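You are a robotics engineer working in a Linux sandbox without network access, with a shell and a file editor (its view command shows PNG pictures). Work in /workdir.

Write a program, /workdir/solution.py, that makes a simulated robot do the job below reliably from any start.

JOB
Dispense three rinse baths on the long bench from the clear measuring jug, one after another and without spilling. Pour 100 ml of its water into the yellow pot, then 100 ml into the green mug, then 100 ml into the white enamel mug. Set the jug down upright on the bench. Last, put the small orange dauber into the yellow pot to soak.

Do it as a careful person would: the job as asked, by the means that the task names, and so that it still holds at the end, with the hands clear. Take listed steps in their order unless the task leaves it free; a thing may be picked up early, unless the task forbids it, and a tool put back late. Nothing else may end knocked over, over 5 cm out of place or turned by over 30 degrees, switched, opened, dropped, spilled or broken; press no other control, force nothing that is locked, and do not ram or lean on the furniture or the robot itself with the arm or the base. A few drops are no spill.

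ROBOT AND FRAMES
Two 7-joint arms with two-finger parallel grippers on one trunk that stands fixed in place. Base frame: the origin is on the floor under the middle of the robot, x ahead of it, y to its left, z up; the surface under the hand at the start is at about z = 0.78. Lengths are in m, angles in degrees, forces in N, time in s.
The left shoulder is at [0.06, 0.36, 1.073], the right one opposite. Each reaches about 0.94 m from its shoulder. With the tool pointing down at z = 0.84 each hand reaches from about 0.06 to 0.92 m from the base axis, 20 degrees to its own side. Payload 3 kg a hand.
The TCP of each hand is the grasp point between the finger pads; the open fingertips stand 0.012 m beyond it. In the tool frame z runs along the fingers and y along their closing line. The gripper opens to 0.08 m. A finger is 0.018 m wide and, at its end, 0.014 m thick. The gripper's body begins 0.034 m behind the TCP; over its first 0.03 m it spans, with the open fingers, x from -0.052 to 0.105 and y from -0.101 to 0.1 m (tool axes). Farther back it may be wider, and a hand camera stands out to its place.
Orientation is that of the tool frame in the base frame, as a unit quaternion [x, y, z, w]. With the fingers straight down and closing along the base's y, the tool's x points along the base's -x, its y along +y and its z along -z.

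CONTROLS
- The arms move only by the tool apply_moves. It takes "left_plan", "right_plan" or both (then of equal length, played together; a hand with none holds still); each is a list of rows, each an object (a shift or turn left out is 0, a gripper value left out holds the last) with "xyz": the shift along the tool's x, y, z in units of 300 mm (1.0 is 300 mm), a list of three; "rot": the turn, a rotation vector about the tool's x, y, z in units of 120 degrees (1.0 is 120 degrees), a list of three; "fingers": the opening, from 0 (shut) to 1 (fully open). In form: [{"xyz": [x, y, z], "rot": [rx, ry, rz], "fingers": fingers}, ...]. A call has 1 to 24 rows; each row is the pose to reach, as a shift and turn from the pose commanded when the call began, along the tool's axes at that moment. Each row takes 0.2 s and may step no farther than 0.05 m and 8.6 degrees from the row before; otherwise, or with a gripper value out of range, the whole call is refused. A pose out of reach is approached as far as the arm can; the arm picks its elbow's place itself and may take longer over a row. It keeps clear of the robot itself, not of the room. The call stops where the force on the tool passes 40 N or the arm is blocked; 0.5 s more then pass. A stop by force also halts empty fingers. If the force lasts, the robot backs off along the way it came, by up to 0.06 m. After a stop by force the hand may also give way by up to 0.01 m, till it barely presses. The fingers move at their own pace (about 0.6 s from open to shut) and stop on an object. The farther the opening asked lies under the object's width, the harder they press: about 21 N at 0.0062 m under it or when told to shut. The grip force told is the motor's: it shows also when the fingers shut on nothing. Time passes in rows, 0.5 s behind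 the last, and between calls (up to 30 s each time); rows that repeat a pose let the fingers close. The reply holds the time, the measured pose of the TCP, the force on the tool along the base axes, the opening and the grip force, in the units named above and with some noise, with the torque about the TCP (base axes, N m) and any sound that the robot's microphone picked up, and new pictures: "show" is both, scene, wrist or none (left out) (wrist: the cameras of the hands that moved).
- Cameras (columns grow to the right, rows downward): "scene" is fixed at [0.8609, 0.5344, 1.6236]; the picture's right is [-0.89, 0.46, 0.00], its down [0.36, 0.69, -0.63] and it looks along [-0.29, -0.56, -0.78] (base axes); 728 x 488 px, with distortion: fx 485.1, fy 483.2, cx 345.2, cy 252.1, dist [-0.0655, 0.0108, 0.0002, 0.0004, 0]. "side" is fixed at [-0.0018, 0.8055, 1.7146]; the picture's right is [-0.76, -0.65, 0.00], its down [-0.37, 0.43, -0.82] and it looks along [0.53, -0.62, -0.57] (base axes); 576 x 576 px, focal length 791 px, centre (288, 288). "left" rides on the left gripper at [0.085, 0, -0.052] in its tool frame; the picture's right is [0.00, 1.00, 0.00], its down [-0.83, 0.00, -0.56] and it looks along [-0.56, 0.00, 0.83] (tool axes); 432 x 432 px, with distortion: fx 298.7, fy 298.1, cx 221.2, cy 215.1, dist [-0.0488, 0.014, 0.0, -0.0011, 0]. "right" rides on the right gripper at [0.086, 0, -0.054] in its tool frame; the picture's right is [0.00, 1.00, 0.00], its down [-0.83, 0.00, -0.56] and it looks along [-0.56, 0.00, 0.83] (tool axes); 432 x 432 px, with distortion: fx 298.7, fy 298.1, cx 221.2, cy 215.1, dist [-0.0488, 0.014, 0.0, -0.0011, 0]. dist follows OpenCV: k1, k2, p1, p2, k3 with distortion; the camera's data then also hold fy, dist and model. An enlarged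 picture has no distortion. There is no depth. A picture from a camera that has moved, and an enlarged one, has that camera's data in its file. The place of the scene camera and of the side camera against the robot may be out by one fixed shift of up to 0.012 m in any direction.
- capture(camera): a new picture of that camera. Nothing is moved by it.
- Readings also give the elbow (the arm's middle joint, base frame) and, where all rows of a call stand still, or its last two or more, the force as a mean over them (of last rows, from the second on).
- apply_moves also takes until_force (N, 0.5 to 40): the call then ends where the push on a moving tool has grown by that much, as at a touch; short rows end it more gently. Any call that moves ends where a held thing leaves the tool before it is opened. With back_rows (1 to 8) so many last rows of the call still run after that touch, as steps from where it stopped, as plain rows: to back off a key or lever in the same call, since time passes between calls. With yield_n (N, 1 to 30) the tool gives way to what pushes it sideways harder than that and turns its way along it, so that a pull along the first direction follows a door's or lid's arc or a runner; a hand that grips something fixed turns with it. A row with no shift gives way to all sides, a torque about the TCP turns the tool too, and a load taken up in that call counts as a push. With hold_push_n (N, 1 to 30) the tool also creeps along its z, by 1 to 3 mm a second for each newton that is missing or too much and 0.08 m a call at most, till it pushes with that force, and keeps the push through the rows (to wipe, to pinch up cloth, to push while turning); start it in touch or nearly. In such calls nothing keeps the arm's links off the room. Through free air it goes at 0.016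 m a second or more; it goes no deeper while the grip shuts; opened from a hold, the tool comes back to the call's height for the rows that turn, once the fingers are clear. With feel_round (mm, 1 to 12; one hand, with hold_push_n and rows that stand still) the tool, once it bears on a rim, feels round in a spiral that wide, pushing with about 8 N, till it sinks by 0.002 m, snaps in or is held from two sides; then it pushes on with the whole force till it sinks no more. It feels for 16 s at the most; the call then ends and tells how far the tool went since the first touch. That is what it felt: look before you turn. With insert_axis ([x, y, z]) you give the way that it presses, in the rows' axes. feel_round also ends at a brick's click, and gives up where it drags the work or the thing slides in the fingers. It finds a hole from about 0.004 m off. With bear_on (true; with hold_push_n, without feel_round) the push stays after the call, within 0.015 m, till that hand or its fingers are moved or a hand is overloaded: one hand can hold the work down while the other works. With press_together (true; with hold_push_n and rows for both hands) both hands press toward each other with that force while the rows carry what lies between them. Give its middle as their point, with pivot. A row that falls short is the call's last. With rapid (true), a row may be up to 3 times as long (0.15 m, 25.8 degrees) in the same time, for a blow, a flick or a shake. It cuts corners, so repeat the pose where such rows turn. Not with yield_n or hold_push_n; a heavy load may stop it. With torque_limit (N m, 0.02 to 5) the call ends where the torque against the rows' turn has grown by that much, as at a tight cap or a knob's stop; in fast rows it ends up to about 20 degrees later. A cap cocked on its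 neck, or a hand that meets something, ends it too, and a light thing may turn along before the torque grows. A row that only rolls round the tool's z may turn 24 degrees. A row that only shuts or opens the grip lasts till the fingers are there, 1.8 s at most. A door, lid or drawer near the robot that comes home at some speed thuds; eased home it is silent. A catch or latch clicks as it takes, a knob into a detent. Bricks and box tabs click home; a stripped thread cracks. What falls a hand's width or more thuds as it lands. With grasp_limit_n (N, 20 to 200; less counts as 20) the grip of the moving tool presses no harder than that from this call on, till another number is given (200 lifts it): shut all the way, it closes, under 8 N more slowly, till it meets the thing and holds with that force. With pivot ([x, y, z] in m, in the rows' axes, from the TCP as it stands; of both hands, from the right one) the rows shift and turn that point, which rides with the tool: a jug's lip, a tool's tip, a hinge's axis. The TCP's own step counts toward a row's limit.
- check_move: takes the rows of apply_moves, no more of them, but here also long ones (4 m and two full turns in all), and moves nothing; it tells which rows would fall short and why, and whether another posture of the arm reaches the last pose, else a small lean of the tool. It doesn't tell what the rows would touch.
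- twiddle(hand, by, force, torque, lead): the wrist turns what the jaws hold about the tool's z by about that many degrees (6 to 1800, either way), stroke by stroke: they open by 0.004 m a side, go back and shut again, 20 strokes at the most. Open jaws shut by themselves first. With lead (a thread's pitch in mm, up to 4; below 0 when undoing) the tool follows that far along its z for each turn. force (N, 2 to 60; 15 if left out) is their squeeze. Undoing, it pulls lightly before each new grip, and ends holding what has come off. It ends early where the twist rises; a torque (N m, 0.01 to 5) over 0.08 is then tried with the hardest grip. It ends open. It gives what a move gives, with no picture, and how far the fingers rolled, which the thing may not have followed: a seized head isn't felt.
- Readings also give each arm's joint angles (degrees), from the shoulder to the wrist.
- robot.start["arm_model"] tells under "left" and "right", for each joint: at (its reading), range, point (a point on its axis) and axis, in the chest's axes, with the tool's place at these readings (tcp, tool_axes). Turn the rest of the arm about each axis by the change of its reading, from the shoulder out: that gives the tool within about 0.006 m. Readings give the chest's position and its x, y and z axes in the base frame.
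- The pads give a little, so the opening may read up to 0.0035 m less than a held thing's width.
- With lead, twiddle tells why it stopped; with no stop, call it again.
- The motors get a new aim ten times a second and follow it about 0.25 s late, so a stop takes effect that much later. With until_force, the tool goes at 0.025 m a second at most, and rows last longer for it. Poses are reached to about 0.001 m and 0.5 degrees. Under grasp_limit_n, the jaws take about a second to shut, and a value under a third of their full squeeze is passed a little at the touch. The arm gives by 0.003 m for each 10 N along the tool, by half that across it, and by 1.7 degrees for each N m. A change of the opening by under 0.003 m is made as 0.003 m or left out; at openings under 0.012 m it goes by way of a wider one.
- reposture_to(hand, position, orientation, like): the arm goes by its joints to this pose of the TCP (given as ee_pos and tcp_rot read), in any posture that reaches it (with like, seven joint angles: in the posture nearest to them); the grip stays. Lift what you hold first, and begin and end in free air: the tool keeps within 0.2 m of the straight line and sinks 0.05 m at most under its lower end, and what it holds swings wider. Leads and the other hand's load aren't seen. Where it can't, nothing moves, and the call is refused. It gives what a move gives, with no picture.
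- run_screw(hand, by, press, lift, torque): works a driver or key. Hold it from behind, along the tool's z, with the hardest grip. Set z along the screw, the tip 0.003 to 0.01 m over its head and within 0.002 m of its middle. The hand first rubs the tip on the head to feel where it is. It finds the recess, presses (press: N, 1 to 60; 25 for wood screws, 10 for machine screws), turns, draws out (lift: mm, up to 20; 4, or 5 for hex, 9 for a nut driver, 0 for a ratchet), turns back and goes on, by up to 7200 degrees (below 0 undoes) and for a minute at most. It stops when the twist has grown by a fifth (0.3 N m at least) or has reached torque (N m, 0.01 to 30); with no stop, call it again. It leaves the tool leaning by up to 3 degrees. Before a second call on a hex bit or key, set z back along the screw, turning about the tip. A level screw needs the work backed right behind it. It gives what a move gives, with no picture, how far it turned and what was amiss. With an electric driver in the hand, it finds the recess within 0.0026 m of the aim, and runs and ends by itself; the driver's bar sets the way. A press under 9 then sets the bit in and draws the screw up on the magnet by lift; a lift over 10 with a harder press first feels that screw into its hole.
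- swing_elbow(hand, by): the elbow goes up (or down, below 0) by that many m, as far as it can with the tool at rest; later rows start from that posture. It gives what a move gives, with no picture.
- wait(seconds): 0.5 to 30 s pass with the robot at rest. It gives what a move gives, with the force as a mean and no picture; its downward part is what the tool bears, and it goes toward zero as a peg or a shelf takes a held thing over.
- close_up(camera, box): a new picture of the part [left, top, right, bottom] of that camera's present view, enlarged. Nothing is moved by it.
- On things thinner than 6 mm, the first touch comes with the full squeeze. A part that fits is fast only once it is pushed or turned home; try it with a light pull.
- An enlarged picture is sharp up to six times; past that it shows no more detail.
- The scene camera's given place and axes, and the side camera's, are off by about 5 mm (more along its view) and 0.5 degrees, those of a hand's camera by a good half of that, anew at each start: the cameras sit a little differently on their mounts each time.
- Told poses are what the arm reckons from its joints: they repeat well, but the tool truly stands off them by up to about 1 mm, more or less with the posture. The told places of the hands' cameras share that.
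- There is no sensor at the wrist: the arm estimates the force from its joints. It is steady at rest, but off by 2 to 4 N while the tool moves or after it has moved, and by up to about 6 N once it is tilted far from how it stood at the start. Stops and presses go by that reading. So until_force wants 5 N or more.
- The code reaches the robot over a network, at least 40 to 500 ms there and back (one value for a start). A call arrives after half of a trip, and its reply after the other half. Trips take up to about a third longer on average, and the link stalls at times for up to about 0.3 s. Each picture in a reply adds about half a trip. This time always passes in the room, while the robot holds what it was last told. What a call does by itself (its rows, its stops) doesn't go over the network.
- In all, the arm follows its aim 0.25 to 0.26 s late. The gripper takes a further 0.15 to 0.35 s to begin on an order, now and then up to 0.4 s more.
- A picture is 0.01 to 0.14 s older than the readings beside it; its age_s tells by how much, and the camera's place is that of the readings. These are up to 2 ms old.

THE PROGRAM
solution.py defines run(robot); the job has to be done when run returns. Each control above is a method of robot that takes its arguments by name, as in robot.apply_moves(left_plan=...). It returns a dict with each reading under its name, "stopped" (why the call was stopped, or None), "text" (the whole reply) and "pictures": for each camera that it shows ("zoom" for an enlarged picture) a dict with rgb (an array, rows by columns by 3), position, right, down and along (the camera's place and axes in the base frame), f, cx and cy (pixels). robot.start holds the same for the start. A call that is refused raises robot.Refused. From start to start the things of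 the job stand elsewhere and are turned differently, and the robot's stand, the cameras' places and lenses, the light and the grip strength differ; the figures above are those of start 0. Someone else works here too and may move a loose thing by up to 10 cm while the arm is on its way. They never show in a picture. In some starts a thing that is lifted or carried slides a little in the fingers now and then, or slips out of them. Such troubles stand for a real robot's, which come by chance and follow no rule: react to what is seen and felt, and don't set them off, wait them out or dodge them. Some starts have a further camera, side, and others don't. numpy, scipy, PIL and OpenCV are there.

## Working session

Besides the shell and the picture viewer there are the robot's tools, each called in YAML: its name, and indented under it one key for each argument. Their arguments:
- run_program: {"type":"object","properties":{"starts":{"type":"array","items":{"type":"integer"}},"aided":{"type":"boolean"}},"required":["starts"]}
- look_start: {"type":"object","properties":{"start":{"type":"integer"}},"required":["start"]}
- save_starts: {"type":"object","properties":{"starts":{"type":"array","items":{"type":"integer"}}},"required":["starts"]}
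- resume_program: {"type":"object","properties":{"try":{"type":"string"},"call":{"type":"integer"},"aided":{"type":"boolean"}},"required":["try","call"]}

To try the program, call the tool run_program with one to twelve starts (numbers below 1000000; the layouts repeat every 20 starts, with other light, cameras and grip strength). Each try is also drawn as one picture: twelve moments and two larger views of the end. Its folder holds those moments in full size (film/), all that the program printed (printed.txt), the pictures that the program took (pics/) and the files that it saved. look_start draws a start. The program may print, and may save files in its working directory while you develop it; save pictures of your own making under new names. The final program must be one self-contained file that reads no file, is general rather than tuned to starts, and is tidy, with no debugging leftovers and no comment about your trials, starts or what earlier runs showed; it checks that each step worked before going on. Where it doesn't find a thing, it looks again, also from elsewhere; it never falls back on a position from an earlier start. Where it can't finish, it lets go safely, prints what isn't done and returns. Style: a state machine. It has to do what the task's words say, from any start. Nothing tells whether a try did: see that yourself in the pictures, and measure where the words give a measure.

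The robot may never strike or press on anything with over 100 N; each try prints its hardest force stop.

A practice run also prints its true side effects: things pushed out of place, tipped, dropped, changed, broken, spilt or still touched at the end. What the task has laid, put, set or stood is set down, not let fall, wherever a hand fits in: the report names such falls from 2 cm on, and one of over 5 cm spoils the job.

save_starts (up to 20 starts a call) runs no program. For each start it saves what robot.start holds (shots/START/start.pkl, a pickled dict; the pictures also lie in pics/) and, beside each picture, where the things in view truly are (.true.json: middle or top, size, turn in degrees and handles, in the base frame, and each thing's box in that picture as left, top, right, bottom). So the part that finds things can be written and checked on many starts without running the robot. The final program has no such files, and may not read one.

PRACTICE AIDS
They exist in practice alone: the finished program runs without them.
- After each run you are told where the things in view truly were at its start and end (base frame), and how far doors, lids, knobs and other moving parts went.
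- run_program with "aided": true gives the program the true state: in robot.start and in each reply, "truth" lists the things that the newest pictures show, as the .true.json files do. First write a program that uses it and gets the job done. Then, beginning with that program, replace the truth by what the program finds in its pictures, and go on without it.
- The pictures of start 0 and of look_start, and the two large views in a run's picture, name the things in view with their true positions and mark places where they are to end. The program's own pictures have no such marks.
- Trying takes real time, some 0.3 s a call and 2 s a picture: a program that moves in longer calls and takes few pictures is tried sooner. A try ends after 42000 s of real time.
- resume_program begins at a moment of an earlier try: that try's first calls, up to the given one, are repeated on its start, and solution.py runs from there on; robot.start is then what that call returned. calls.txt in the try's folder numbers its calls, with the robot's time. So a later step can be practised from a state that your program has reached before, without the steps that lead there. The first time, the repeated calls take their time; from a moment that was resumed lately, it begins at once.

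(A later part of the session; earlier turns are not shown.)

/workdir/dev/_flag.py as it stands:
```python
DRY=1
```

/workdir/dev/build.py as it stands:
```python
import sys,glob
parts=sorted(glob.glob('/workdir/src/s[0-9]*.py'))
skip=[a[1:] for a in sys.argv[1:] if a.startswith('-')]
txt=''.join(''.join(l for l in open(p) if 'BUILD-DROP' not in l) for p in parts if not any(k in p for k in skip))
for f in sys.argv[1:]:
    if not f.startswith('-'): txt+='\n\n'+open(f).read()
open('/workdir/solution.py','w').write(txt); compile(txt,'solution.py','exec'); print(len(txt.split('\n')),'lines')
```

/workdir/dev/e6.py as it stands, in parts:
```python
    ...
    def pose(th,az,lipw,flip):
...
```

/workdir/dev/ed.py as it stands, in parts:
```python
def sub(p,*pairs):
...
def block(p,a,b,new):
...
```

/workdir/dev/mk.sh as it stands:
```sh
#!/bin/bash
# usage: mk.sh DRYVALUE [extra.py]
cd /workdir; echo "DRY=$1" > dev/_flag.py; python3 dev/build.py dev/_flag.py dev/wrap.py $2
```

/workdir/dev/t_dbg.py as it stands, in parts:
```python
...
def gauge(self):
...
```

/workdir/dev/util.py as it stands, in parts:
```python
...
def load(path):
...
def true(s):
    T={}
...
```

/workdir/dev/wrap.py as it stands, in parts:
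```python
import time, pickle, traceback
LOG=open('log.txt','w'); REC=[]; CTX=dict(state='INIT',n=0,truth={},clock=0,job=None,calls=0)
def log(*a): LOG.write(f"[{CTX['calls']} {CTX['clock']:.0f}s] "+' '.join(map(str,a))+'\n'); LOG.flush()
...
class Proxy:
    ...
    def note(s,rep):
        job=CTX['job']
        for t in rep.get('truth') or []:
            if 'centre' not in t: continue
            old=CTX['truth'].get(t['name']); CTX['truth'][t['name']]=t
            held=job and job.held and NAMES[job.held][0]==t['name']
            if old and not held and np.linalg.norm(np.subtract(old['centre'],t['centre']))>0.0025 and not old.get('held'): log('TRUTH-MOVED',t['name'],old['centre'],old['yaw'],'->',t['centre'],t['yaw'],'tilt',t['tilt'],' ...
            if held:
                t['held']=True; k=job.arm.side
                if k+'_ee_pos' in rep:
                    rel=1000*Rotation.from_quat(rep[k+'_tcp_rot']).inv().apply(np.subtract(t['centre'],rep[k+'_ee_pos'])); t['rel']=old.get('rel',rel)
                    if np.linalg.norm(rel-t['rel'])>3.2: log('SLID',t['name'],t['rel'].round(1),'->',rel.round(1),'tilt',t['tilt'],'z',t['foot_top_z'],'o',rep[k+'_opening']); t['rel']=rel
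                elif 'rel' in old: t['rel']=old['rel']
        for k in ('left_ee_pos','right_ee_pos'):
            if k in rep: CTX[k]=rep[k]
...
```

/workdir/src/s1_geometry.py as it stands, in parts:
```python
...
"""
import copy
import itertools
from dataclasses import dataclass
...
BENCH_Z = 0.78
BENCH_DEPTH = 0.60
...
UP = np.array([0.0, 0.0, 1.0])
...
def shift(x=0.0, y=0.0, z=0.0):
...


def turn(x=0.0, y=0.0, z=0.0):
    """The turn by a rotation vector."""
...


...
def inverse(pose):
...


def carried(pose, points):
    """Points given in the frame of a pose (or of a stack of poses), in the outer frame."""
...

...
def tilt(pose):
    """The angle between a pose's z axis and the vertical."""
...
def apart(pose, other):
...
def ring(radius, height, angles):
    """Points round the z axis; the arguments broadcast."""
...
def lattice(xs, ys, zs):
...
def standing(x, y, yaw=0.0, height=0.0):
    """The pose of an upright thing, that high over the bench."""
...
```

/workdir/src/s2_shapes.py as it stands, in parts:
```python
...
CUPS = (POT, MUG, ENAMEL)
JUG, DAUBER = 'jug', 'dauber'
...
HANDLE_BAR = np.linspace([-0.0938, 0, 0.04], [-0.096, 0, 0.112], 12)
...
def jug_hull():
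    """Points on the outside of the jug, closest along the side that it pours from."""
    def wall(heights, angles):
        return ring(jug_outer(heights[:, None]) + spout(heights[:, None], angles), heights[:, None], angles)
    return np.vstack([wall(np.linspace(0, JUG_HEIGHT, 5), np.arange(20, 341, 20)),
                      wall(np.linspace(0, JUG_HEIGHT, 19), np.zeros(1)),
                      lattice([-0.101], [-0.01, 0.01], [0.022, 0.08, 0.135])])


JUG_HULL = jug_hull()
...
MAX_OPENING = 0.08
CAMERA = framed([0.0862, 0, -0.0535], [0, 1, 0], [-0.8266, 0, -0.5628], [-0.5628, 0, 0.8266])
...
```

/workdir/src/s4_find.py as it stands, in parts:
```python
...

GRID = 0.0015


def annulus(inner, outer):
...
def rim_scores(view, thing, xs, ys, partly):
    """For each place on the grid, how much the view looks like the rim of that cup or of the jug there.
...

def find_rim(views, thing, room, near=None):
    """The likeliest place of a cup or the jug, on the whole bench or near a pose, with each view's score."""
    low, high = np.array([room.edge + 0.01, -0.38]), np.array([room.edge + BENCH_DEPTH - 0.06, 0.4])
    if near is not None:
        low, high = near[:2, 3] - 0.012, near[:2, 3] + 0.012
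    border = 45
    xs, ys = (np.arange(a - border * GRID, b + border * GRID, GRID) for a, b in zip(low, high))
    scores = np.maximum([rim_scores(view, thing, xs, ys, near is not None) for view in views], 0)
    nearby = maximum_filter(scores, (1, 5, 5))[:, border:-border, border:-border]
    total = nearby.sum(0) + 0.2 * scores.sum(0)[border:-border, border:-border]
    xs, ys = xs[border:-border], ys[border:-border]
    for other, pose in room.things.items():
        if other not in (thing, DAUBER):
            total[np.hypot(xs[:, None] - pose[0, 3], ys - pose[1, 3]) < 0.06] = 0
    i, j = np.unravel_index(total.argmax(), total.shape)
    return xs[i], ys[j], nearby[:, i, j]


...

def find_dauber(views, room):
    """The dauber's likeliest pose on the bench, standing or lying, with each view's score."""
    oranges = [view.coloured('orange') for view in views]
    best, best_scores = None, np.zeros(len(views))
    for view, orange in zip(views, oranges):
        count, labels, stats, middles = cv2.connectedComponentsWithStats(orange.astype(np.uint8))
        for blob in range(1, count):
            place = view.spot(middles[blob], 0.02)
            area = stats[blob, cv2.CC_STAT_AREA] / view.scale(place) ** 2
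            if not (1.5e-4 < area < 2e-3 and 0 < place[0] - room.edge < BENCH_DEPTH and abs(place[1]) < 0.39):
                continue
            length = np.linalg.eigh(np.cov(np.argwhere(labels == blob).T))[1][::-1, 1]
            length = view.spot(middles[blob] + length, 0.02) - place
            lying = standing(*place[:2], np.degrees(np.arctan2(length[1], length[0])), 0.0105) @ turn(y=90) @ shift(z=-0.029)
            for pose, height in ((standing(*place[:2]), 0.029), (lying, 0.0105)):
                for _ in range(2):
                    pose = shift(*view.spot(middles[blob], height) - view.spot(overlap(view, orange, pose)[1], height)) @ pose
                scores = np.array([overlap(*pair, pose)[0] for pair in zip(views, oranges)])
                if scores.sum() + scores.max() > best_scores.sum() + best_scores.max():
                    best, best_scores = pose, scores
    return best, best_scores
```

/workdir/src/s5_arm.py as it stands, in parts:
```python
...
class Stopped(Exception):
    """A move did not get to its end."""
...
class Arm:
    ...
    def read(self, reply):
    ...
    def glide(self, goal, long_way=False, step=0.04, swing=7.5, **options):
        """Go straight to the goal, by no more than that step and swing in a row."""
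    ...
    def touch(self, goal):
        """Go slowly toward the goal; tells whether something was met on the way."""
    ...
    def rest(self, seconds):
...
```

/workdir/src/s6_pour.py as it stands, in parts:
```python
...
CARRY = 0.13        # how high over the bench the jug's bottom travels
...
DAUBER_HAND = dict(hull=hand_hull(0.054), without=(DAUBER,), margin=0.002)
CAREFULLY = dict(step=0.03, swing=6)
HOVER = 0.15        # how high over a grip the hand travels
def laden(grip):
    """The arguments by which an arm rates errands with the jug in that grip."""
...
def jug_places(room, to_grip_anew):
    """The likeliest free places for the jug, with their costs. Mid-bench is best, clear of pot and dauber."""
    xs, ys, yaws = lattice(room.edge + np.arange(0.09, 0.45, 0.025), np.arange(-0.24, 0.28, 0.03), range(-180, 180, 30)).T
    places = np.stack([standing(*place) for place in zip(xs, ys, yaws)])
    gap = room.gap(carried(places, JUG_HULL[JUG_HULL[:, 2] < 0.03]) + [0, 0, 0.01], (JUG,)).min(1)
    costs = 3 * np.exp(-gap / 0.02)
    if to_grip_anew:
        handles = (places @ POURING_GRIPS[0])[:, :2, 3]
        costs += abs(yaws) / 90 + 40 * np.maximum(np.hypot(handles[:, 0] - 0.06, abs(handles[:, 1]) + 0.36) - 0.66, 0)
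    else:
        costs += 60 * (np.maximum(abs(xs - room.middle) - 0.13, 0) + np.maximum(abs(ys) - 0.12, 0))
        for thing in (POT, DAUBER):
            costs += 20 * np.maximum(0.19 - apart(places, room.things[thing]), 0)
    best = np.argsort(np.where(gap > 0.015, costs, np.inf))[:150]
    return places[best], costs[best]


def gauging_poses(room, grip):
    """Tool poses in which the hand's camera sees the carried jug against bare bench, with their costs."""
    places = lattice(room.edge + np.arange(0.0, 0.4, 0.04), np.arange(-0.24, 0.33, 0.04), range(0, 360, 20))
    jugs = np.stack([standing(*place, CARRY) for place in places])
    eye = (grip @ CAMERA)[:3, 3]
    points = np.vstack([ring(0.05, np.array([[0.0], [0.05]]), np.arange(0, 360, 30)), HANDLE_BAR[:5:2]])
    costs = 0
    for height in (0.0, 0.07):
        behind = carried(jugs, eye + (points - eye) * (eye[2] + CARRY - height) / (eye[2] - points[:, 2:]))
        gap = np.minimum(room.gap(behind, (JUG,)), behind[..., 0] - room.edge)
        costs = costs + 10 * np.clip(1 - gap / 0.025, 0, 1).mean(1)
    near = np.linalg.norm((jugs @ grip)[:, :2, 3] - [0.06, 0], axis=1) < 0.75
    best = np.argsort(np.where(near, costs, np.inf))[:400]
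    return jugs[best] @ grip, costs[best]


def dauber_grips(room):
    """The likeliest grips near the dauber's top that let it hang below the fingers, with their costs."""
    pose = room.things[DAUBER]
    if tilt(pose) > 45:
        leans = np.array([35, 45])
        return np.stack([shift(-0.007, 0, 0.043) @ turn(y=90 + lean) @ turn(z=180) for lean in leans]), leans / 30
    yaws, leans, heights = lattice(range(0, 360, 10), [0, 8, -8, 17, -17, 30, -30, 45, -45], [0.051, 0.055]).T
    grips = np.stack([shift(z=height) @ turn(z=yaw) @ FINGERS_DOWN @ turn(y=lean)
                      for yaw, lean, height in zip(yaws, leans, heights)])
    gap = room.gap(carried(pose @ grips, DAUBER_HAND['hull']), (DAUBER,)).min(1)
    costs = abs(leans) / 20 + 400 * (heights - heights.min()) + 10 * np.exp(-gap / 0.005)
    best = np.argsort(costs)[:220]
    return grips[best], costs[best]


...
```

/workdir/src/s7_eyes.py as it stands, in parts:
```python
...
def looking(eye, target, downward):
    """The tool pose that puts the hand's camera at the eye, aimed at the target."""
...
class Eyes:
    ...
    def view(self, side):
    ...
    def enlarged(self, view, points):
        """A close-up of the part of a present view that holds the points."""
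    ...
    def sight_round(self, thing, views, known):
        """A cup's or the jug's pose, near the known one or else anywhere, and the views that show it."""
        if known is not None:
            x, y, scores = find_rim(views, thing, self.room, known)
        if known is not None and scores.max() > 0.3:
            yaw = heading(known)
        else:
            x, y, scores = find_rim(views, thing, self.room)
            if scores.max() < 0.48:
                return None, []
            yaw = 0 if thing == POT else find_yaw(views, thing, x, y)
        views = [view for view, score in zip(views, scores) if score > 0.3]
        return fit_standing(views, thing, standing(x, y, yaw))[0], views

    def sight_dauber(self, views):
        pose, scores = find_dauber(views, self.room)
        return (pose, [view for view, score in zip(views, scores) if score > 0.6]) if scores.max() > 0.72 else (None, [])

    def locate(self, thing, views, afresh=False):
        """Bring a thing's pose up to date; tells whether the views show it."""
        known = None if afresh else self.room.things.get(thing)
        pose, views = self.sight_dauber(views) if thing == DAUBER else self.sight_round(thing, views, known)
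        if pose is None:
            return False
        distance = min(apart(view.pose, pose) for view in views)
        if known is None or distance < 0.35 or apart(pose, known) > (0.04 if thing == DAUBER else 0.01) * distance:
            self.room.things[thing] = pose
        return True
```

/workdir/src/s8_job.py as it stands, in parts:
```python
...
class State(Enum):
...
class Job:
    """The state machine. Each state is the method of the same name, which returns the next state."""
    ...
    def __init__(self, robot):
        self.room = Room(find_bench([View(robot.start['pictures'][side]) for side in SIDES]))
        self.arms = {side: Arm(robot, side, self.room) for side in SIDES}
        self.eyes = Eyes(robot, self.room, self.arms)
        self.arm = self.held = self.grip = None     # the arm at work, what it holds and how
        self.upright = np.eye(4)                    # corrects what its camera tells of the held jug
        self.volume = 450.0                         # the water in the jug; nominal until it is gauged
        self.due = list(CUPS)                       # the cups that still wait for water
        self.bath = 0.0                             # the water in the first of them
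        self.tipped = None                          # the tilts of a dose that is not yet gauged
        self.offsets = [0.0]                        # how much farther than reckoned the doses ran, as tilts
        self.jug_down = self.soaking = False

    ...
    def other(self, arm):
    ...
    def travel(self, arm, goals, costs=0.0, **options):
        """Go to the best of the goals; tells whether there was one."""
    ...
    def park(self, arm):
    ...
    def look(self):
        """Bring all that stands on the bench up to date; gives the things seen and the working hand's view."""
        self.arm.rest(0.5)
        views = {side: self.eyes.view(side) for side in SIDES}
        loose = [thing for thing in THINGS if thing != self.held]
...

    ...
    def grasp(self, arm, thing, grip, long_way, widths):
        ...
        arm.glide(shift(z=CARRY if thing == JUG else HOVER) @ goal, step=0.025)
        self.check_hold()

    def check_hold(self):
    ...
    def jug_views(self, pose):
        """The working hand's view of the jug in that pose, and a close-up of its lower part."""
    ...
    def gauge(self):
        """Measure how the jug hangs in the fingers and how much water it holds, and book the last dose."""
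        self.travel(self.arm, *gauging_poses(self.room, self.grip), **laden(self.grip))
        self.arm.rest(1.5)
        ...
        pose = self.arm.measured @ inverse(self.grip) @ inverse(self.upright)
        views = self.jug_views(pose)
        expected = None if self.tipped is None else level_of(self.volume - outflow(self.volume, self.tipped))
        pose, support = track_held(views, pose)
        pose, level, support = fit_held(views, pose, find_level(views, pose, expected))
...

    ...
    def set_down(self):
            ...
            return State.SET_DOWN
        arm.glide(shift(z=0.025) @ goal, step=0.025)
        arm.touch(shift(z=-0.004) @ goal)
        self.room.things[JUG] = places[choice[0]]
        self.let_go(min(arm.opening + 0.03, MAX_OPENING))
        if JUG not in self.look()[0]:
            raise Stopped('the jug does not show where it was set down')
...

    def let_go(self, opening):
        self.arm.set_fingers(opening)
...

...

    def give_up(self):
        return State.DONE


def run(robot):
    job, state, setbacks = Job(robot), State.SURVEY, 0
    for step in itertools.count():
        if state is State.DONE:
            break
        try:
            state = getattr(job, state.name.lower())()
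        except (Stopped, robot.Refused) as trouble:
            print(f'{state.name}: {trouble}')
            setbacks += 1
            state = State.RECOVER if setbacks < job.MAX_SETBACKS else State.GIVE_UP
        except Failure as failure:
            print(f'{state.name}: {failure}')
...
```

View /workdir/dev/m.png

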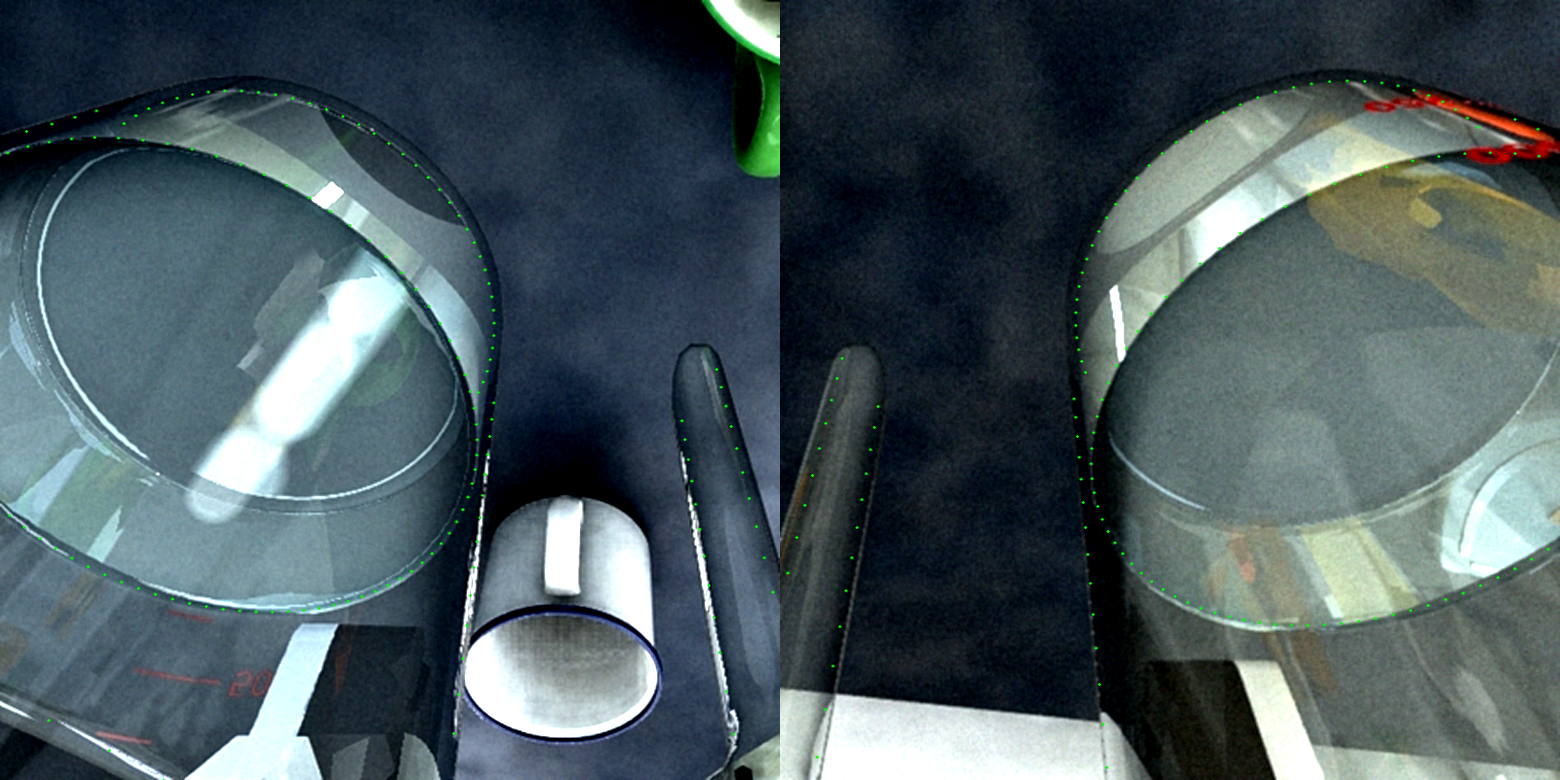

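```bash
cd /workdir/dev; python3 - <<'E'
from ed import *
sub('s2_shapes.py',"""                      lattice([-0.101], [-0.01, 0.01], [0.022, 0.08, 0.135])])""",
"""                      ring(0.022, 0.0, np.arange(0, 360, 60)),
                      lattice([-0.101], [-0.01, 0.01], [0.022, 0.08, 0.135])])""")
sub('s4_find.py',
'''def find_rim(views, thing, room, near=None):
    """The likeliest place of a cup or the jug, on the whole bench or near a pose, with each view's score."""
    low, high = np.array([room.edge + 0.01, -0.38]), np.array([room.edge + BENCH_DEPTH - 0.06, 0.4])
    if near is not None:
        low, high = near[:2, 3] - 0.012, near[:2, 3] + 0.012
''','''def find_rim(views, thing, room, near=None, within=np.inf):
    """The likeliest place of a cup or the jug, on the whole bench or near a pose, with each view's score."""
    low, high = np.array([room.edge + 0.01, -0.38]), np.array([room.edge + BENCH_DEPTH - 0.06, 0.4])
    if near is not None:
        low, high = near[:2, 3] - within, near[:2, 3] + within
''',
"rim_scores(view, thing, xs, ys, near is not None)","rim_scores(view, thing, xs, ys, within < 0.02)",
'''def find_dauber(views, room):
    """The dauber's likeliest pose on the bench, standing or lying, with each view's score."""
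''','''def find_dauber(views, room, known=None):
    """The dauber's likeliest pose, standing or lying, with each view's score; near the known pose and like it."""
''',
'''            for pose, height in ((standing(*place[:2]), 0.029), (lying, 0.0105)):
''','''            for pose, height in ((standing(*place[:2]), 0.029), (lying, 0.0105)):
                if known is not None and (apart(pose, known) > MOVED_AT_MOST or abs(tilt(pose) - tilt(known)) > 45):
                    continue
''',
"GRID = 0.0015\n","GRID = 0.0015\nMOVED_AT_MOST = 0.125      # how far from its last known place a thing is sought\n")
sub('s7_eyes.py',
"find_rim(views, thing, self.room, known)","find_rim(views, thing, self.room, known, 0.012)",
"find_rim(views, thing, self.room)\n","find_rim(views, thing, self.room, known, MOVED_AT_MOST)\n",
"def sight_dauber(self, views):\n        pose, scores = find_dauber(views, self.room)","def sight_dauber(self, views, known):\n        pose, scores = find_dauber(views, self.room, known)",
"self.sight_dauber(views) if","self.sight_dauber(views, known) if")
block('s6_pour.py','def gauging_poses','def dauber_grips','''def gauging_poses(room, grip, watcher):
    """Tool poses in which both hands see the carried jug against bare bench, the watcher from the side; and costs."""
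    places = lattice(room.edge + np.arange(0.0, 0.4, 0.04), np.arange(-0.28, 0.3, 0.04), range(0, 360, 15))
    jugs = np.stack([standing(*place, CARRY) for place in places])
    camera = watcher @ CAMERA
    sight = inverse(jugs) @ camera[:, 3]
    picture = carried(inverse(camera), jugs[:, :3, 3] + 0.07 * UP)
    level = np.hypot(sight[:, 0], sight[:, 1])
    sound = ((abs(sight[:, 0]) < 0.5 * level) & (level > 0.3) & (np.hypot(picture[:, 0], picture[:, 1]) < 0.4 * picture[:, 2])
             & (picture[:, 1] < 0.12 * picture[:, 2]))
    jugs, costs = jugs[sound], (8 * level + 4 * abs(sight[:, 0]))[sound]
    points = carried(jugs, np.vstack([ring(0.05, np.array([[0.0], [0.05]]), np.arange(0, 360, 30)), HANDLE_BAR[:5:2]]))
    for eye, weight in (((jugs @ grip @ CAMERA)[:, None, :3, 3], 5), (camera[:3, 3], 10)):
        for height in (0.0, 0.07):
            behind = eye + (points - eye) * (eye[..., 2:] - BENCH_Z - height) / (eye - points)[..., 2:]
            gap = np.minimum(room.gap(behind, (JUG,)), behind[..., 0] - room.edge)
            costs = costs + weight * np.clip(1 - gap / 0.025, 0, 1).mean(1)
    return jugs @ grip, costs


''')
sub('s8_job.py',
"self.travel(self.arm, *gauging_poses(self.room, self.grip), **laden(self.grip))",
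"watcher = self.other(self.arm)\n        self.travel(self.arm, *gauging_poses(self.room, self.grip, watcher.pose), **laden(self.grip))",
"""        views = self.jug_views(pose)
        expected""","""        views = self.jug_views(pose)
        self.eyes.enlarged(self.eyes.view(watcher.side), carried(pose, JUG_HULL))
        expected""",
"""        arm.glide(shift(z=0.025) @ goal, step=0.025)
        arm.touch(shift(z=-0.004) @ goal)
        self.room.things[JUG] = places[choice[0]]
        self.let_go(min(arm.opening + 0.03, MAX_OPENING))
""","""        self.room.things[JUG] = places[choice[0]]
        self.put_down()
""",
"""    def let_go(self, opening):""",'''    def put_down(self):
        """Lower what is held, from above its place, until the bench bears it; then let go."""
        arm, goal = self.arm, self.room.things[self.held] @ self.grip
        arm.glide(shift(z=0.065) @ goal, step=0.025)
        arm.touch(shift(z=-0.005) @ goal)
        if arm.measured[2, 3] > goal[2, 3] + 0.015:
            raise Stopped(f'the {self.held} met something over the bench')
        self.let_go(min(arm.opening + 0.03, MAX_OPENING))

    def let_go(self, opening):''',
"""        arm.rest(0.5)
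        arm.glide(shift(z=CARRY""","""        self.check_hold()
        arm.glide(shift(z=CARRY""",
"""    def give_up(self):
        return State.DONE
""",'''    def give_up(self):
        """Put back what is in the hand, and tell what is not done."""
        undone = [f'the bath in the {cup}' for cup in self.due]
        undone += ['setting the jug down'] * (not self.jug_down) + ['soaking the dauber'] * (not self.soaking)
        print('Not done:', ', '.join(undone) or 'moving the hands clear')
        with contextlib.suppress(Stopped, self.refused):
            if self.held:
                above = shift(z=HOVER) @ self.room.things[self.held] @ self.grip
                self.arm.glide(shift(z=max(above[2, 3] - self.arm.pose[2, 3], 0.001)) @ self.arm.pose, **CAREFULLY)
                self.travel(self.arm, [above], **laden(self.grip) if self.held == JUG else DAUBER_HAND)
                self.put_down()
            for arm in self.arms.values():
                self.park(arm)
        return State.DONE
''',
"        self.arm = self.held = self.grip = None ","        self.refused = robot.Refused\n        self.arm = self.held = self.grip = None ",
"except Failure as failure:","except (Failure, ValueError) as failure:")
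sub('s1_geometry.py',"import copy\n","import contextlib\nimport copy\n")
E
cat >> wrap.py <<'E'
def inspect(self):
    CTX['state']='inspect'
    for cup in CUPS:
        c=self.room.things[cup][:3,3]+[0,0,cup.height]
        arm=self.arm
        goals=[looking(c+turn(z=a)[:3,:3]@[0.085,0,0.27],c,turn(z=b)[:3,:3]@[1,0,0]) for a in range(0,360,60) for b in range(0,360,45)]
        if not self.travel(arm,goals): log('inspect: cannot',cup); continue
        arm.rest(0.5); v=self.eyes.view(arm.side); self.eyes.enlarged(v,carried(self.room.things[cup],ring(cup.rim,np.array([[0.0],[cup.height]]),np.arange(0,360,20)))); REC[-1]['cup']=str(cup)
_take_dauber=Job.take_dauber
def take_dauber(self):
    if not DRY and not CTX.get('inspected'): CTX['inspected']=1; inspect(self)
    return _take_dauber(self)
Job.take_dauber=take_dauber
E
python3 - <<'E'
import re
s=open('/workdir/dev/wrap.py').read()
s=s.replace("if np.linalg.norm(rel-t['rel'])>3.2:","TRACE.write(f\"{CTX['calls']} {CTX['clock']:.1f} {CTX['state']} {t['name'][:4]} {rel.round(1)} tilt {t['tilt']} o {rep[k+'_opening']}\\n\"); TRACE.flush()\n                    if np.linalg.norm(rel-t['rel'])>3.2:").replace("LOG=open('log.txt','w');","LOG=open('log.txt','w'); TRACE=open('trace.txt','w');")
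open('/workdir/dev/wrap.py','w').write(s)
E
cat t_plan.py; cat t_dbg.py
```

```text
from data import *
from s8_job import *
import time
class Fake:
    Refused=RuntimeError
    def __init__(s,st): s.start=st
    def check_move(s,**k): return {'text':''}
    def apply_moves(s,**k): raise NotImplementedError
def fakeglide(self,goal,long_way=False,**k):
    path=sweep(self.pose,goal[None],np.arange(1,21)/20,long_way)[0]; a=self.after(path); self.pose,self.joints=a.pose,a.joints
Arm.glide=fakeglide
def mkjob(s):
    job=Job(Fake(start(s))); job.room.things=places(true(s))
    for side,arm in job.arms.items(): job.overlook(arm,job.room.middle+0.02,0.17*SIDES[side]); job.park(arm)
    return job
if __name__=='__main__':
  for s in range(20):
    job=mkjob(s); t=time.process_time()
    if len(job.room.things)<5: job.room.things={**places(true(s+20)),**job.room.things} if s not in (5,12) else job.room.things
    if len(job.room.things)<5: print(s,'incomplete'); continue
    o=[job.prospect(a,g)[0] for a in job.arms.values() for g in POURING_GRIPS]; t=time.process_time()-t
    J=job.room.things[JUG]
    rim=[a.rate(np.stack([down_to(J@g) for g in RIM_GRIPS]),without=(JUG,))[0].min() for a in job.arms.values()]
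    D=job.room.things[DAUBER]; gs,cs=dauber_grips(D)
    d=[(a.rate(np.stack([down_to(D@g) for g in gs]),without=(DAUBER,JUG))[0]+cs).min() for a in job.arms.values()]
    print(s,'edge %.2f'%job.room.edge,'jug',np.round(J[:2,3],2),round(heading(J)),'pour',np.round(o,1),'rim',np.round(rim,1),'dauber',np.round(d,1),'t %.1f'%t)
from t_plan import *
np.set_printoptions(suppress=True,linewidth=200,precision=3)
def fakegrasp(self,arm,thing,grip,long_way,widths):
    if self.arm not in (None,arm): self.park(self.arm)
    self.arm=arm; g=self.room.things[thing]@grip; arm.glide(shift(z=HOVER)@g,long_way); arm.glide(g); arm.glide(shift(z=CARRY)@g); self.held,self.grip,self.widths=thing,grip,(0,1); arm.opening=0.02
    log.append(f'{arm.side[0]}:{thing}'+(f'[lean{180-tilt(g):.0f} z{grip[2,3]:.3f} gap{self.room.gap(carried(g,DAUBER_HAND["hull"]),(DAUBER,)).min():.3f}]' if thing==DAUBER else ''))
Job.grasp=fakegrasp
Job.look=lambda self:(THINGS,None)
def play(self,poses,*a,**k): b=self.after(np.asarray(poses)); self.pose,self.joints=b.pose,b.joints; self.measured=self.pose
Arm.play=play; Arm.rest=lambda s,t:None
def gauge(self):
    if self.tipped is not None: self.volume-=100; self.due.pop(0); self.tipped=None; log.append('pour')
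    return State.POUR if self.due else State.SET_DOWN
Job.gauge=gauge; Job.check=lambda s:State.DONE
lg=Job.let_go
def let_go(self,o):
    log.append('down(%.2f %.2f %d)'%(*self.room.things[JUG][:2,3],heading(self.room.things[JUG])) if self.held==JUG else 'drop %.3f'%(carried(self.arm.pose@inverse(self.grip),DAUBER_HULL)[:,2].min()-0.787)); lg(self,o)
Job.let_go=let_go
rng=np.random.default_rng(int(sys.argv[1]) if len(sys.argv)>1 else 0)
for s in range(20):
    job=mkjob(s); log=[]; state=State.TAKE_JUG; t=time.process_time()
    if len(sys.argv)>1:
        while True:
            th=THINGS[rng.integers(5)]; a=rng.uniform(0,360); P=shift(*ring(rng.uniform(0.05,0.1),0,a)[0])@job.room.things[th]@turn(z=rng.uniform(-30,30))
            if job.room.gap(P[None,:3,3]+[0,0,0.01],(th,))[0]>{JUG:0.1,DAUBER:0.025}.get(th,0.06) and P[0,3]>job.room.edge+0.04: break
        job.room.things[th]=P; log.append(f'moved {th} {P[:2,3]}')
    try:
        for k in range(25):
            if state is State.DONE: break
            state=getattr(job,state.name.lower())()
    except Failure as f: log.append(f'FAIL {f}')
    print(s,' '.join(log)[:230],'t%.0f'%(time.process_time()-t))
```

```bash
cd /workdir/dev; python3 - <<'E'
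s=open('t_dbg.py').read()
s=s.replace("def gauge(self):\n","""def gauge(self):
    g,c=gauging_poses(self.room,self.grip,self.other(self.arm).pose); ok=self.travel(self.arm,g,c,**laden(self.grip))
    k=np.abs(g-self.arm.pose).sum((1,2)).argmin(); log.append('g%.1f/%.1f'%(c[k],c.min()) if ok else 'NOGAUGE')
""").replace("[:230]","[:260]").replace("log.append('pour')","pass")
open('t_dbg.py','w').write(s)
E
time python3 t_dbg.py
```

```text
Traceback (most recent call last):
  File "/workdir/dev/t_dbg.py", line 32, in <module>
    state=getattr(job,state.name.lower())()
  File "/workdir/src/s8_job.py", line 252, in set_down
    self.put_down()
    ~~~~~~~~~~~~~^^
  File "/workdir/src/s8_job.py", line 264, in put_down
    raise Stopped(f'the {self.held} met something over the bench')
s5_arm.Stopped: the jug met something over the bench

real	0m1.362s
user	0m1.468s
sys	0m0.089s
```

```bash
cd /workdir/dev; sed -i 's/a=self.after(path); self.pose,self.joints=a.pose,a.joints/a=self.after(path); self.pose,self.joints=a.pose,a.joints; self.measured=self.pose/' t_plan.py; time python3 t_dbg.py
```

```text
0 l:jug down(0.54 -0.15 0) r:jug g4.9/3.9 g4.9/3.9 g4.9/3.9 g4.9/3.9 down(0.77 0.06 29) r:dauber[lean17 z0.051 gap0.019] drop 0.027 t5
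1 l:jug down(0.45 0.03 0) r:jug g4.7/3.8 g4.7/3.8 g4.7/3.8 g4.7/3.8 down(0.68 0.06 29) r:dauber[lean17 z0.051 gap0.019] drop 0.027 t5
2 r:jug down(0.68 -0.06 -29) r:jug g5.5/4.3 g5.5/4.3 g5.5/4.3 g5.5/4.3 down(0.78 -0.12 29) r:dauber[lean0 z0.051 gap0.041] drop 0.027 t5
3 l:jug g5.2/5.1 g5.2/5.1 g5.2/5.1 g5.2/5.1 down(0.50 0.06 -119) l:dauber[lean8 z0.051 gap0.019] drop 0.027 t3
4 r:jug down(0.54 0.15 0) l:jug g5.4/5.4 g5.4/5.4 g5.4/5.4 g5.4/5.4 down(0.77 0.00 -29) r:dauber[lean17 z0.051 gap0.019] drop 0.027 t5
5 r:jug g4.2/2.8 g4.2/2.8 g4.2/2.8 g4.2/2.8 down(0.58 0.12 0) l:dauber[lean0 z0.051 gap0.055] drop 0.027 t5
6 l:jug g4.2/4.2 g4.2/4.2 g4.2/4.2 g4.2/4.2 down(0.77 0.12 -59) l:dauber[lean0 z0.051 gap0.025] drop 0.027 t4
7 r:jug g3.6/3.5 g3.6/3.5 g3.6/3.5 g3.6/3.5 down(0.75 0.09 59) l:dauber[lean17 z0.051 gap0.015] drop 0.027 t4
8 l:jug down(0.55 0.00 0) r:jug g7.0/5.5 g7.0/5.5 down(0.58 0.03 0) l:jug g6.5/5.7 g6.5/5.7 g6.5/5.7 down(0.55 0.06 150) r:dauber[lean0 z0.051 gap0.028] drop 0.027 t5
9 l:jug down(0.65 0.06 0) r:jug g5.5/3.6 g5.5/3.6 g5.5/3.6 g5.5/3.6 down(0.72 0.09 29) r:dauber[lean8 z0.051 gap0.033] drop 0.027 t4
10 l:jug down(0.54 -0.15 0) r:jug g3.4/3.3 g3.4/3.3 g3.4/3.3 g3.4/3.3 down(0.76 0.06 59) l:dauber[lean0 z0.051 gap0.004] drop 0.027 t5
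11 r:jug down(0.60 -0.06 0) r:jug g4.9/3.7 g4.9/3.7 g4.9/3.7 g4.9/3.7 down(0.75 0.06 29) r:dauber[lean0 z0.051 gap0.035] drop 0.027 t5
12 l:jug down(0.61 0.03 0) r:jug g7.3/4.9 g7.3/4.9 g7.3/4.9 g7.3/4.9 down(0.61 0.03 29) r:dauber[lean17 z0.051 gap0.023] drop 0.027 t4
13 l:jug down(0.54 -0.18 -29) r:jug g4.9/3.4 g4.9/3.4 g4.9/3.4 g4.9/3.4 down(0.72 0.12 29) r:dauber[lean17 z0.051 gap0.026] drop 0.027 t5
14 l:jug g7.7/5.8 g7.7/5.8 g7.7/5.8 g7.7/5.8 down(0.78 0.12 -59) r:dauber[lean0 z0.051 gap0.044] drop 0.027 t4
15 l:jug g7.2/4.2 g7.2/4.2 g7.2/4.2 g7.2/4.2 down(0.78 0.12 0) r:dauber[lean8 z0.051 gap0.056] drop 0.027 t3
16 l:jug down(0.55 0.03 -59) r:jug g4.8/4.0 g4.8/4.0 g4.8/4.0 g4.8/4.0 down(0.78 -0.15 29) r:dauber[lean0 z0.051 gap0.030] drop 0.027 t5
17 l:jug g5.8/5.8 g5.8/5.8 g5.8/5.8 g5.8/5.8 down(0.73 0.12 -59) l:dauber[lean0 z0.051 gap0.028] drop 0.027 t4
18 l:jug g4.9/4.9 g4.9/4.9 g4.9/4.9 g4.9/4.9 down(0.72 0.06 -89) l:dauber[lean8 z0.055 gap0.003] drop 0.023 t4
19 l:jug down(0.55 -0.12 0) r:jug g5.8/3.6 g5.8/3.6 g5.8/3.6 g5.8/3.6 down(0.70 0.12 59) r:dauber[lean0 z0.051 gap0.048] drop 0.027 t5
real	1m33.107s
user	1m31.155s
sys	0m2.167s
```

View /workdir/start0/pics/000_scene.png

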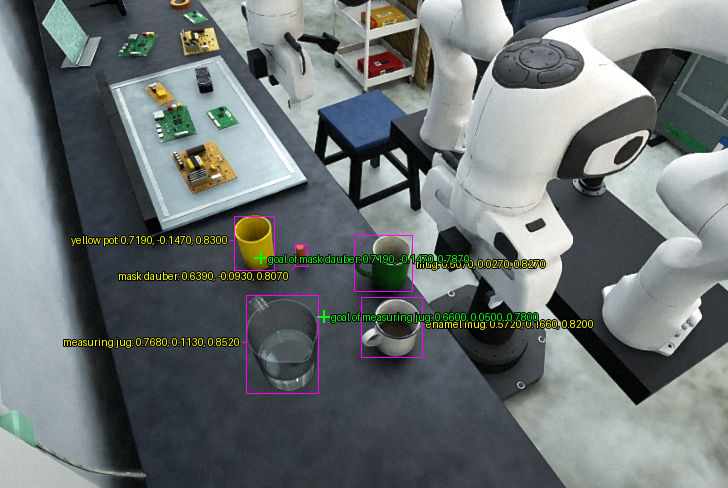

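```bash
cd /workdir; python3 -c "
import json;d=json.load(open('shots/0/pics/000_scene.true.json'));print(str(d)[:2500])"
```

```text
{'time_s': 0.0, 'things': [{'name': 'measuring jug', 'centre': [0.768, 0.113, 0.852], 'size': [0.173, 0.12, 0.145], 'yaw': -80.0, 'tilt': 0, 'foot_top_z': [0.78, 0.925], 'handles': [[0.781, 0.033, 0.86]], 'box': [246, 295, 318, 393]}, {'name': 'yellow pot', 'centre': [0.719, -0.147, 0.83], 'size': [0.076, 0.074, 0.1], 'yaw': 74.0, 'tilt': 0, 'foot_top_z': [0.78, 0.88], 'box': [234, 216, 274, 270]}, {'name': 'mug', 'centre': [0.507, 0.027, 0.827], 'size': [0.116, 0.078, 0.095], 'yaw': -19.0, 'tilt': 0, 'foot_top_z': [0.78, 0.875], 'handles': [[0.558, 0.01, 0.835]], 'box': [354, 235, 412, 291]}, {'name': 'enamel mug', 'centre': [0.572, 0.166, 0.82], 'size': [0.118, 0.086, 0.08], 'yaw': 1.0, 'tilt': 0, 'foot_top_z': [0.78, 0.86], 'handles': [[0.629, 0.167, 0.831]], 'box': [361, 297, 422, 357]}, {'name': 'long bench top', 'top': [0.66, 0.05, 0.78], 'size': [0.36, 0.4], 'yaw': -180.0}, {'name': 'mask dauber', 'centre': [0.639, -0.093, 0.807], 'size': [0.024, 0.023, 0.054], 'yaw': -153.0, 'tilt': 0, 'foot_top_z': [0.78, 0.834], 'box': [295, 244, 307, 266]}]}
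```

```bash
cd /workdir; sed -i 's/costs += 60 \* (np.maximum(abs(xs - room.middle)/costs += 150 * (np.maximum(abs(xs - room.middle)/' src/s6_pour.py; dev/mk.sh 0
```

```text
1545 lines
```

run_program:
  starts: [3,4,5,6,7,8,15,17]
  aided: true

```text
start 3: the program ran to its end; ended at 288 s after 186 calls; force stops 0; side effects: jug tipped; spilled 9 ml or g; jug was dropped, not set down; something was spilt; picture: runs/017_start3/film.png
truly, at the start (base frame, m): measuring jug middle [0.724, 0.238, 0.852], turned 15.0 degrees; yellow pot middle [0.68, -0.04, 0.83], turned -2.0 degrees; mug middle [0.45, -0.107, 0.827], turned 166.0 degrees; enamel mug middle [0.463, 0.24, 0.82], turned -141.0 degrees; long bench top top [0.61, 0.05, 0.78], turned -180.0 degrees; mask dauber middle [0.723, 0.054, 0.807], turned -32.0 degrees
truly, at the end (base frame, m): measuring jug middle [-0.134, 0.398, 0.048], turned -2.0 degrees; yellow pot middle [0.68, -0.04, 0.83], turned -2.0 degrees; mug middle [0.45, -0.107, 0.827], turned 166.0 degrees; enamel mug middle [0.463, 0.237, 0.82], turned -141.0 degrees; long bench top top [0.61, 0.05, 0.78], turned -180.0 degrees; mask dauber middle [0.723, 0.054, 0.807], turned -32.0 degrees
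GAUGE: stopped in row 9 (left hand): the held thing left the tool; the commanded pose is now the measured one
yellow pot: 137 ml
green mug: 245 ml
POUR: stopped in row 24 (left hand): the held thing left the tool; the commanded pose is now the measured one
SURVEY: cannot find the jug
Not done: the bath in the enamel mug, setting the jug down, soaking the dauber

start 4: the program ran to its end; ended at 653 s after 346 calls; force stops 0; side effects: none; picture: runs/017_start4/film.png
truly, at the start (base frame, m): measuring jug middle [0.798, -0.02, 0.852], turned -10.0 degrees; yellow pot middle [0.666, -0.167, 0.83], turned 103.0 degrees; mug middle [0.507, 0.031, 0.827], turned -15.0 degrees; enamel mug middle [0.685, 0.198, 0.82], turned 176.0 degrees; long bench top top [0.66, 0.0, 0.78], turned 180.0 degrees; mask dauber middle [0.57, -0.172, 0.807], turned 146.0 degrees
truly, at the end (base frame, m): measuring jug middle [0.754, 0.006, 0.852], turned 152.0 degrees; yellow pot middle [0.663, -0.165, 0.83], turned 103.0 degrees; mug middle [0.507, 0.031, 0.827], turned -15.0 degrees; enamel mug middle [0.686, 0.194, 0.82], turned 176.0 degrees; long bench top top [0.66, 0.0, 0.78], turned 180.0 degrees; mask dauber middle [0.667, -0.165, 0.832], turned 92.0 degrees
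FETCH_JUG: things have moved near the jug
yellow pot: 153 ml
green mug: 112 ml
enamel mug: 93 ml

start 5: the program ran to its end; ended at 461 s after 275 calls; force stops 0; side effects: jug tipped; jug is still touched; jug was dropped, not set down; picture: runs/017_start5/film.png
truly, at the start (base frame, m): measuring jug middle [0.59, 0.036, 0.852], turned -99.0 degrees; yellow pot middle [0.372, -0.16, 0.83], turned -143.0 degrees; mug middle [0.417, -0.024, 0.827], turned 64.0 degrees; enamel mug middle [0.335, 0.167, 0.82], turned -166.0 degrees; long bench top top [0.46, 0.05, 0.78], turned 180.0 degrees; mask dauber middle [0.623, -0.094, 0.807], turned -103.0 degrees; power board middle [0.54, -0.48, 0.813], turned -87.0 degrees
truly, at the end (base frame, m): measuring jug middle [0.201, 0.023, 0.768], turned 16.0 degrees; yellow pot middle [0.376, -0.156, 0.83], turned -143.0 degrees; mug middle [0.416, -0.022, 0.827], turned 63.0 degrees; enamel mug middle [0.336, 0.17, 0.82], turned -166.0 degrees; long bench top top [0.46, 0.05, 0.78], turned 180.0 degrees; mask dauber middle [0.623, -0.094, 0.807], turned -103.0 degrees
yellow pot: 110 ml
green mug: 248 ml
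POUR: stopped in row 17 (right hand): the held thing left the tool; the commanded pose is now the measured one
SURVEY: cannot find the jug
Not done: the bath in the enamel mug, setting the jug down, soaking the dauber

start 6: the program ran to its end; ended at 311 s after 160 calls; force stops 0; side effects: jug tipped; jug was dropped, not set down; measuring jug was let fall 12 cm into its place; picture: runs/017_start6/film.png
truly, at the start (base frame, m): measuring jug middle [0.75, 0.101, 0.852], turned 151.0 degrees; yellow pot middle [0.623, -0.196, 0.83], turned 120.0 degrees; mug middle [0.499, -0.037, 0.827], turned 87.0 degrees; enamel mug middle [0.539, 0.184, 0.82], turned 35.0 degrees; long bench top top [0.66, 0.0, 0.78], turned 180.0 degrees; mask dauber middle [0.633, -0.039, 0.807], turned -9.0 degrees; power board middle [0.74, -0.53, 0.813], turned -87.0 degrees
truly, at the end (base frame, m): measuring jug middle [0.794, 0.005, 0.828], turned 81.0 degrees; yellow pot middle [0.623, -0.196, 0.83], turned 120.0 degrees; mug middle [0.499, -0.037, 0.827], turned 87.0 degrees; enamel mug middle [0.539, 0.184, 0.82], turned 35.0 degrees; long bench top top [0.66, 0.0, 0.78], turned 180.0 degrees; mask dauber middle [0.596, -0.001, 0.791], turned 55.0 degrees
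yellow pot: 155 ml
green mug: 188 ml
GAUGE: stopped in row 16 (left hand): the held thing left the tool; the commanded pose is now the measured one
SURVEY: cannot find the jug
Not done: the bath in the enamel mug, setting the jug down, soaking the dauber

start 7: the program ran to its end; ended at 449 s after 271 calls; force stops 0; side effects: none; picture: runs/017_start7/film.png
truly, at the start (base frame, m): measuring jug middle [0.78, -0.026, 0.852], turned -137.0 degrees; yellow pot middle [0.569, -0.182, 0.83], turned -106.0 degrees; mug middle [0.568, 0.027, 0.827], turned 68.0 degrees; enamel mug middle [0.58, 0.207, 0.82], turned -76.0 degrees; long bench top top [0.66, 0.05, 0.78], turned -180.0 degrees; mask dauber middle [0.622, -0.078, 0.807], turned -51.0 degrees; power board middle [0.74, -0.48, 0.813], turned -87.0 degrees
truly, at the end (base frame, m): measuring jug middle [0.747, 0.078, 0.852], turned -119.0 degrees; yellow pot middle [0.566, -0.175, 0.83], turned -105.0 degrees; mug middle [0.568, 0.027, 0.827], turned 68.0 degrees; enamel mug middle [0.58, 0.207, 0.82], turned -76.0 degrees; long bench top top [0.66, 0.05, 0.78], turned -180.0 degrees; mask dauber middle [0.568, -0.172, 0.834], turned 172.0 degrees
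yellow pot: 156 ml
green mug: 99 ml
enamel mug: 93 ml

start 8: the program ran to its end; ended at 657 s after 336 calls; force stops 0; side effects: none; picture: runs/017_start8/film.png
truly, at the start (base frame, m): measuring jug middle [0.817, 0.266, 0.852], turned 68.0 degrees; yellow pot middle [0.656, -0.202, 0.83], turned -12.0 degrees; mug middle [0.833, 0.066, 0.827], turned -56.0 degrees; enamel mug middle [0.567, 0.212, 0.82], turned 147.0 degrees; long bench top top [0.66, 0.05, 0.78], turned 180.0 degrees; mask dauber middle [0.703, -0.053, 0.807], turned 158.0 degrees
truly, at the end (base frame, m): measuring jug middle [0.566, 0.05, 0.852], turned -28.0 degrees; yellow pot middle [0.656, -0.203, 0.83], turned -12.0 degrees; mug middle [0.833, 0.066, 0.827], turned -56.0 degrees; enamel mug middle [0.568, 0.211, 0.82], turned 147.0 degrees; long bench top top [0.66, 0.05, 0.78], turned 180.0 degrees; mask dauber middle [0.653, -0.205, 0.829], turned -172.0 degrees
yellow pot: 144 ml
green mug: 107 ml
enamel mug: 93 ml

start 15: the program ran to its end; ended at 308 s after 178 calls; force stops 0; side effects: measuring jug was let fall 3 cm into its place; picture: runs/017_start15/film.png
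truly, at the start (base frame, m): measuring jug middle [0.823, 0.1, 0.852], turned -179.0 degrees; yellow pot middle [0.529, -0.218, 0.83], turned -105.0 degrees; mug middle [0.561, -0.006, 0.827], turned 129.0 degrees; enamel mug middle [0.507, 0.206, 0.82], turned 34.0 degrees; long bench top top [0.66, 0.05, 0.78], turned 180.0 degrees; mask dauber middle [0.819, -0.093, 0.807], turned 5.0 degrees
truly, at the end (base frame, m): measuring jug middle [0.483, 0.22, 0.932], turned 119.0 degrees; yellow pot middle [0.528, -0.219, 0.83], turned -105.0 degrees; mug middle [0.561, -0.006, 0.827], turned 129.0 degrees; enamel mug middle [0.504, 0.206, 0.82], turned 34.0 degrees; long bench top top [0.66, 0.05, 0.78], turned 180.0 degrees; mask dauber middle [0.819, -0.093, 0.807], turned 5.0 degrees
yellow pot: 184 ml
green mug: 97 ml
POUR: stopped in row 16 (left hand): the held thing left the tool; the commanded pose is now the measured one
SURVEY: cannot find the jug
Not done: the bath in the enamel mug, setting the jug down, soaking the dauber

start 17: the program ran to its end; ended at 708 s after 421 calls; force stops 0; side effects: jug tipped; spilled 6 ml or g; jug was dropped, not set down; measuring jug was let fall 11 cm into its place; picture: runs/017_start17/film.png
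truly, at the start (base frame, m): measuring jug middle [0.756, 0.165, 0.852], turned -71.0 degrees; yellow pot middle [0.511, -0.288, 0.83], turned -50.0 degrees; mug middle [0.667, -0.035, 0.827], turned -9.0 degrees; enamel mug middle [0.51, 0.146, 0.82], turned 172.0 degrees; long bench top top [0.61, 0.0, 0.78], turned 180.0 degrees; mask dauber middle [0.597, -0.185, 0.807], turned 41.0 degrees; power board middle [0.69, -0.53, 0.813], turned -87.0 degrees
truly, at the end (base frame, m): measuring jug middle [0.691, 0.164, 0.828], turned 0.0 degrees; yellow pot middle [0.49, -0.29, 0.83], turned -48.0 degrees; mug middle [0.667, -0.036, 0.827], turned -9.0 degrees; enamel mug middle [0.505, 0.151, 0.82], turned 171.0 degrees; long bench top top [0.61, 0.0, 0.78], turned 180.0 degrees; mask dauber middle [0.597, -0.185, 0.807], turned 41.0 degrees
POUR: stopped in row 5 (left hand): the held thing left the tool; the commanded pose is now the measured one
TAKE_JUG: things have moved near the jug
TAKE_JUG: things have moved near the jug
TAKE_JUG: things have moved near the jug
TAKE_JUG: things have moved near the jug
TAKE_JUG: things have moved near the jug
TAKE_JUG: things have moved near the jug
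yellow pot: 137 ml
green mug: 101 ml
POUR: stopped in row 13 (right hand): the held thing left the tool; the commanded pose is now the measured one
SURVEY: cannot find the jug
Not done: the bath in the enamel mug, setting the jug down, soaking the dauber
```

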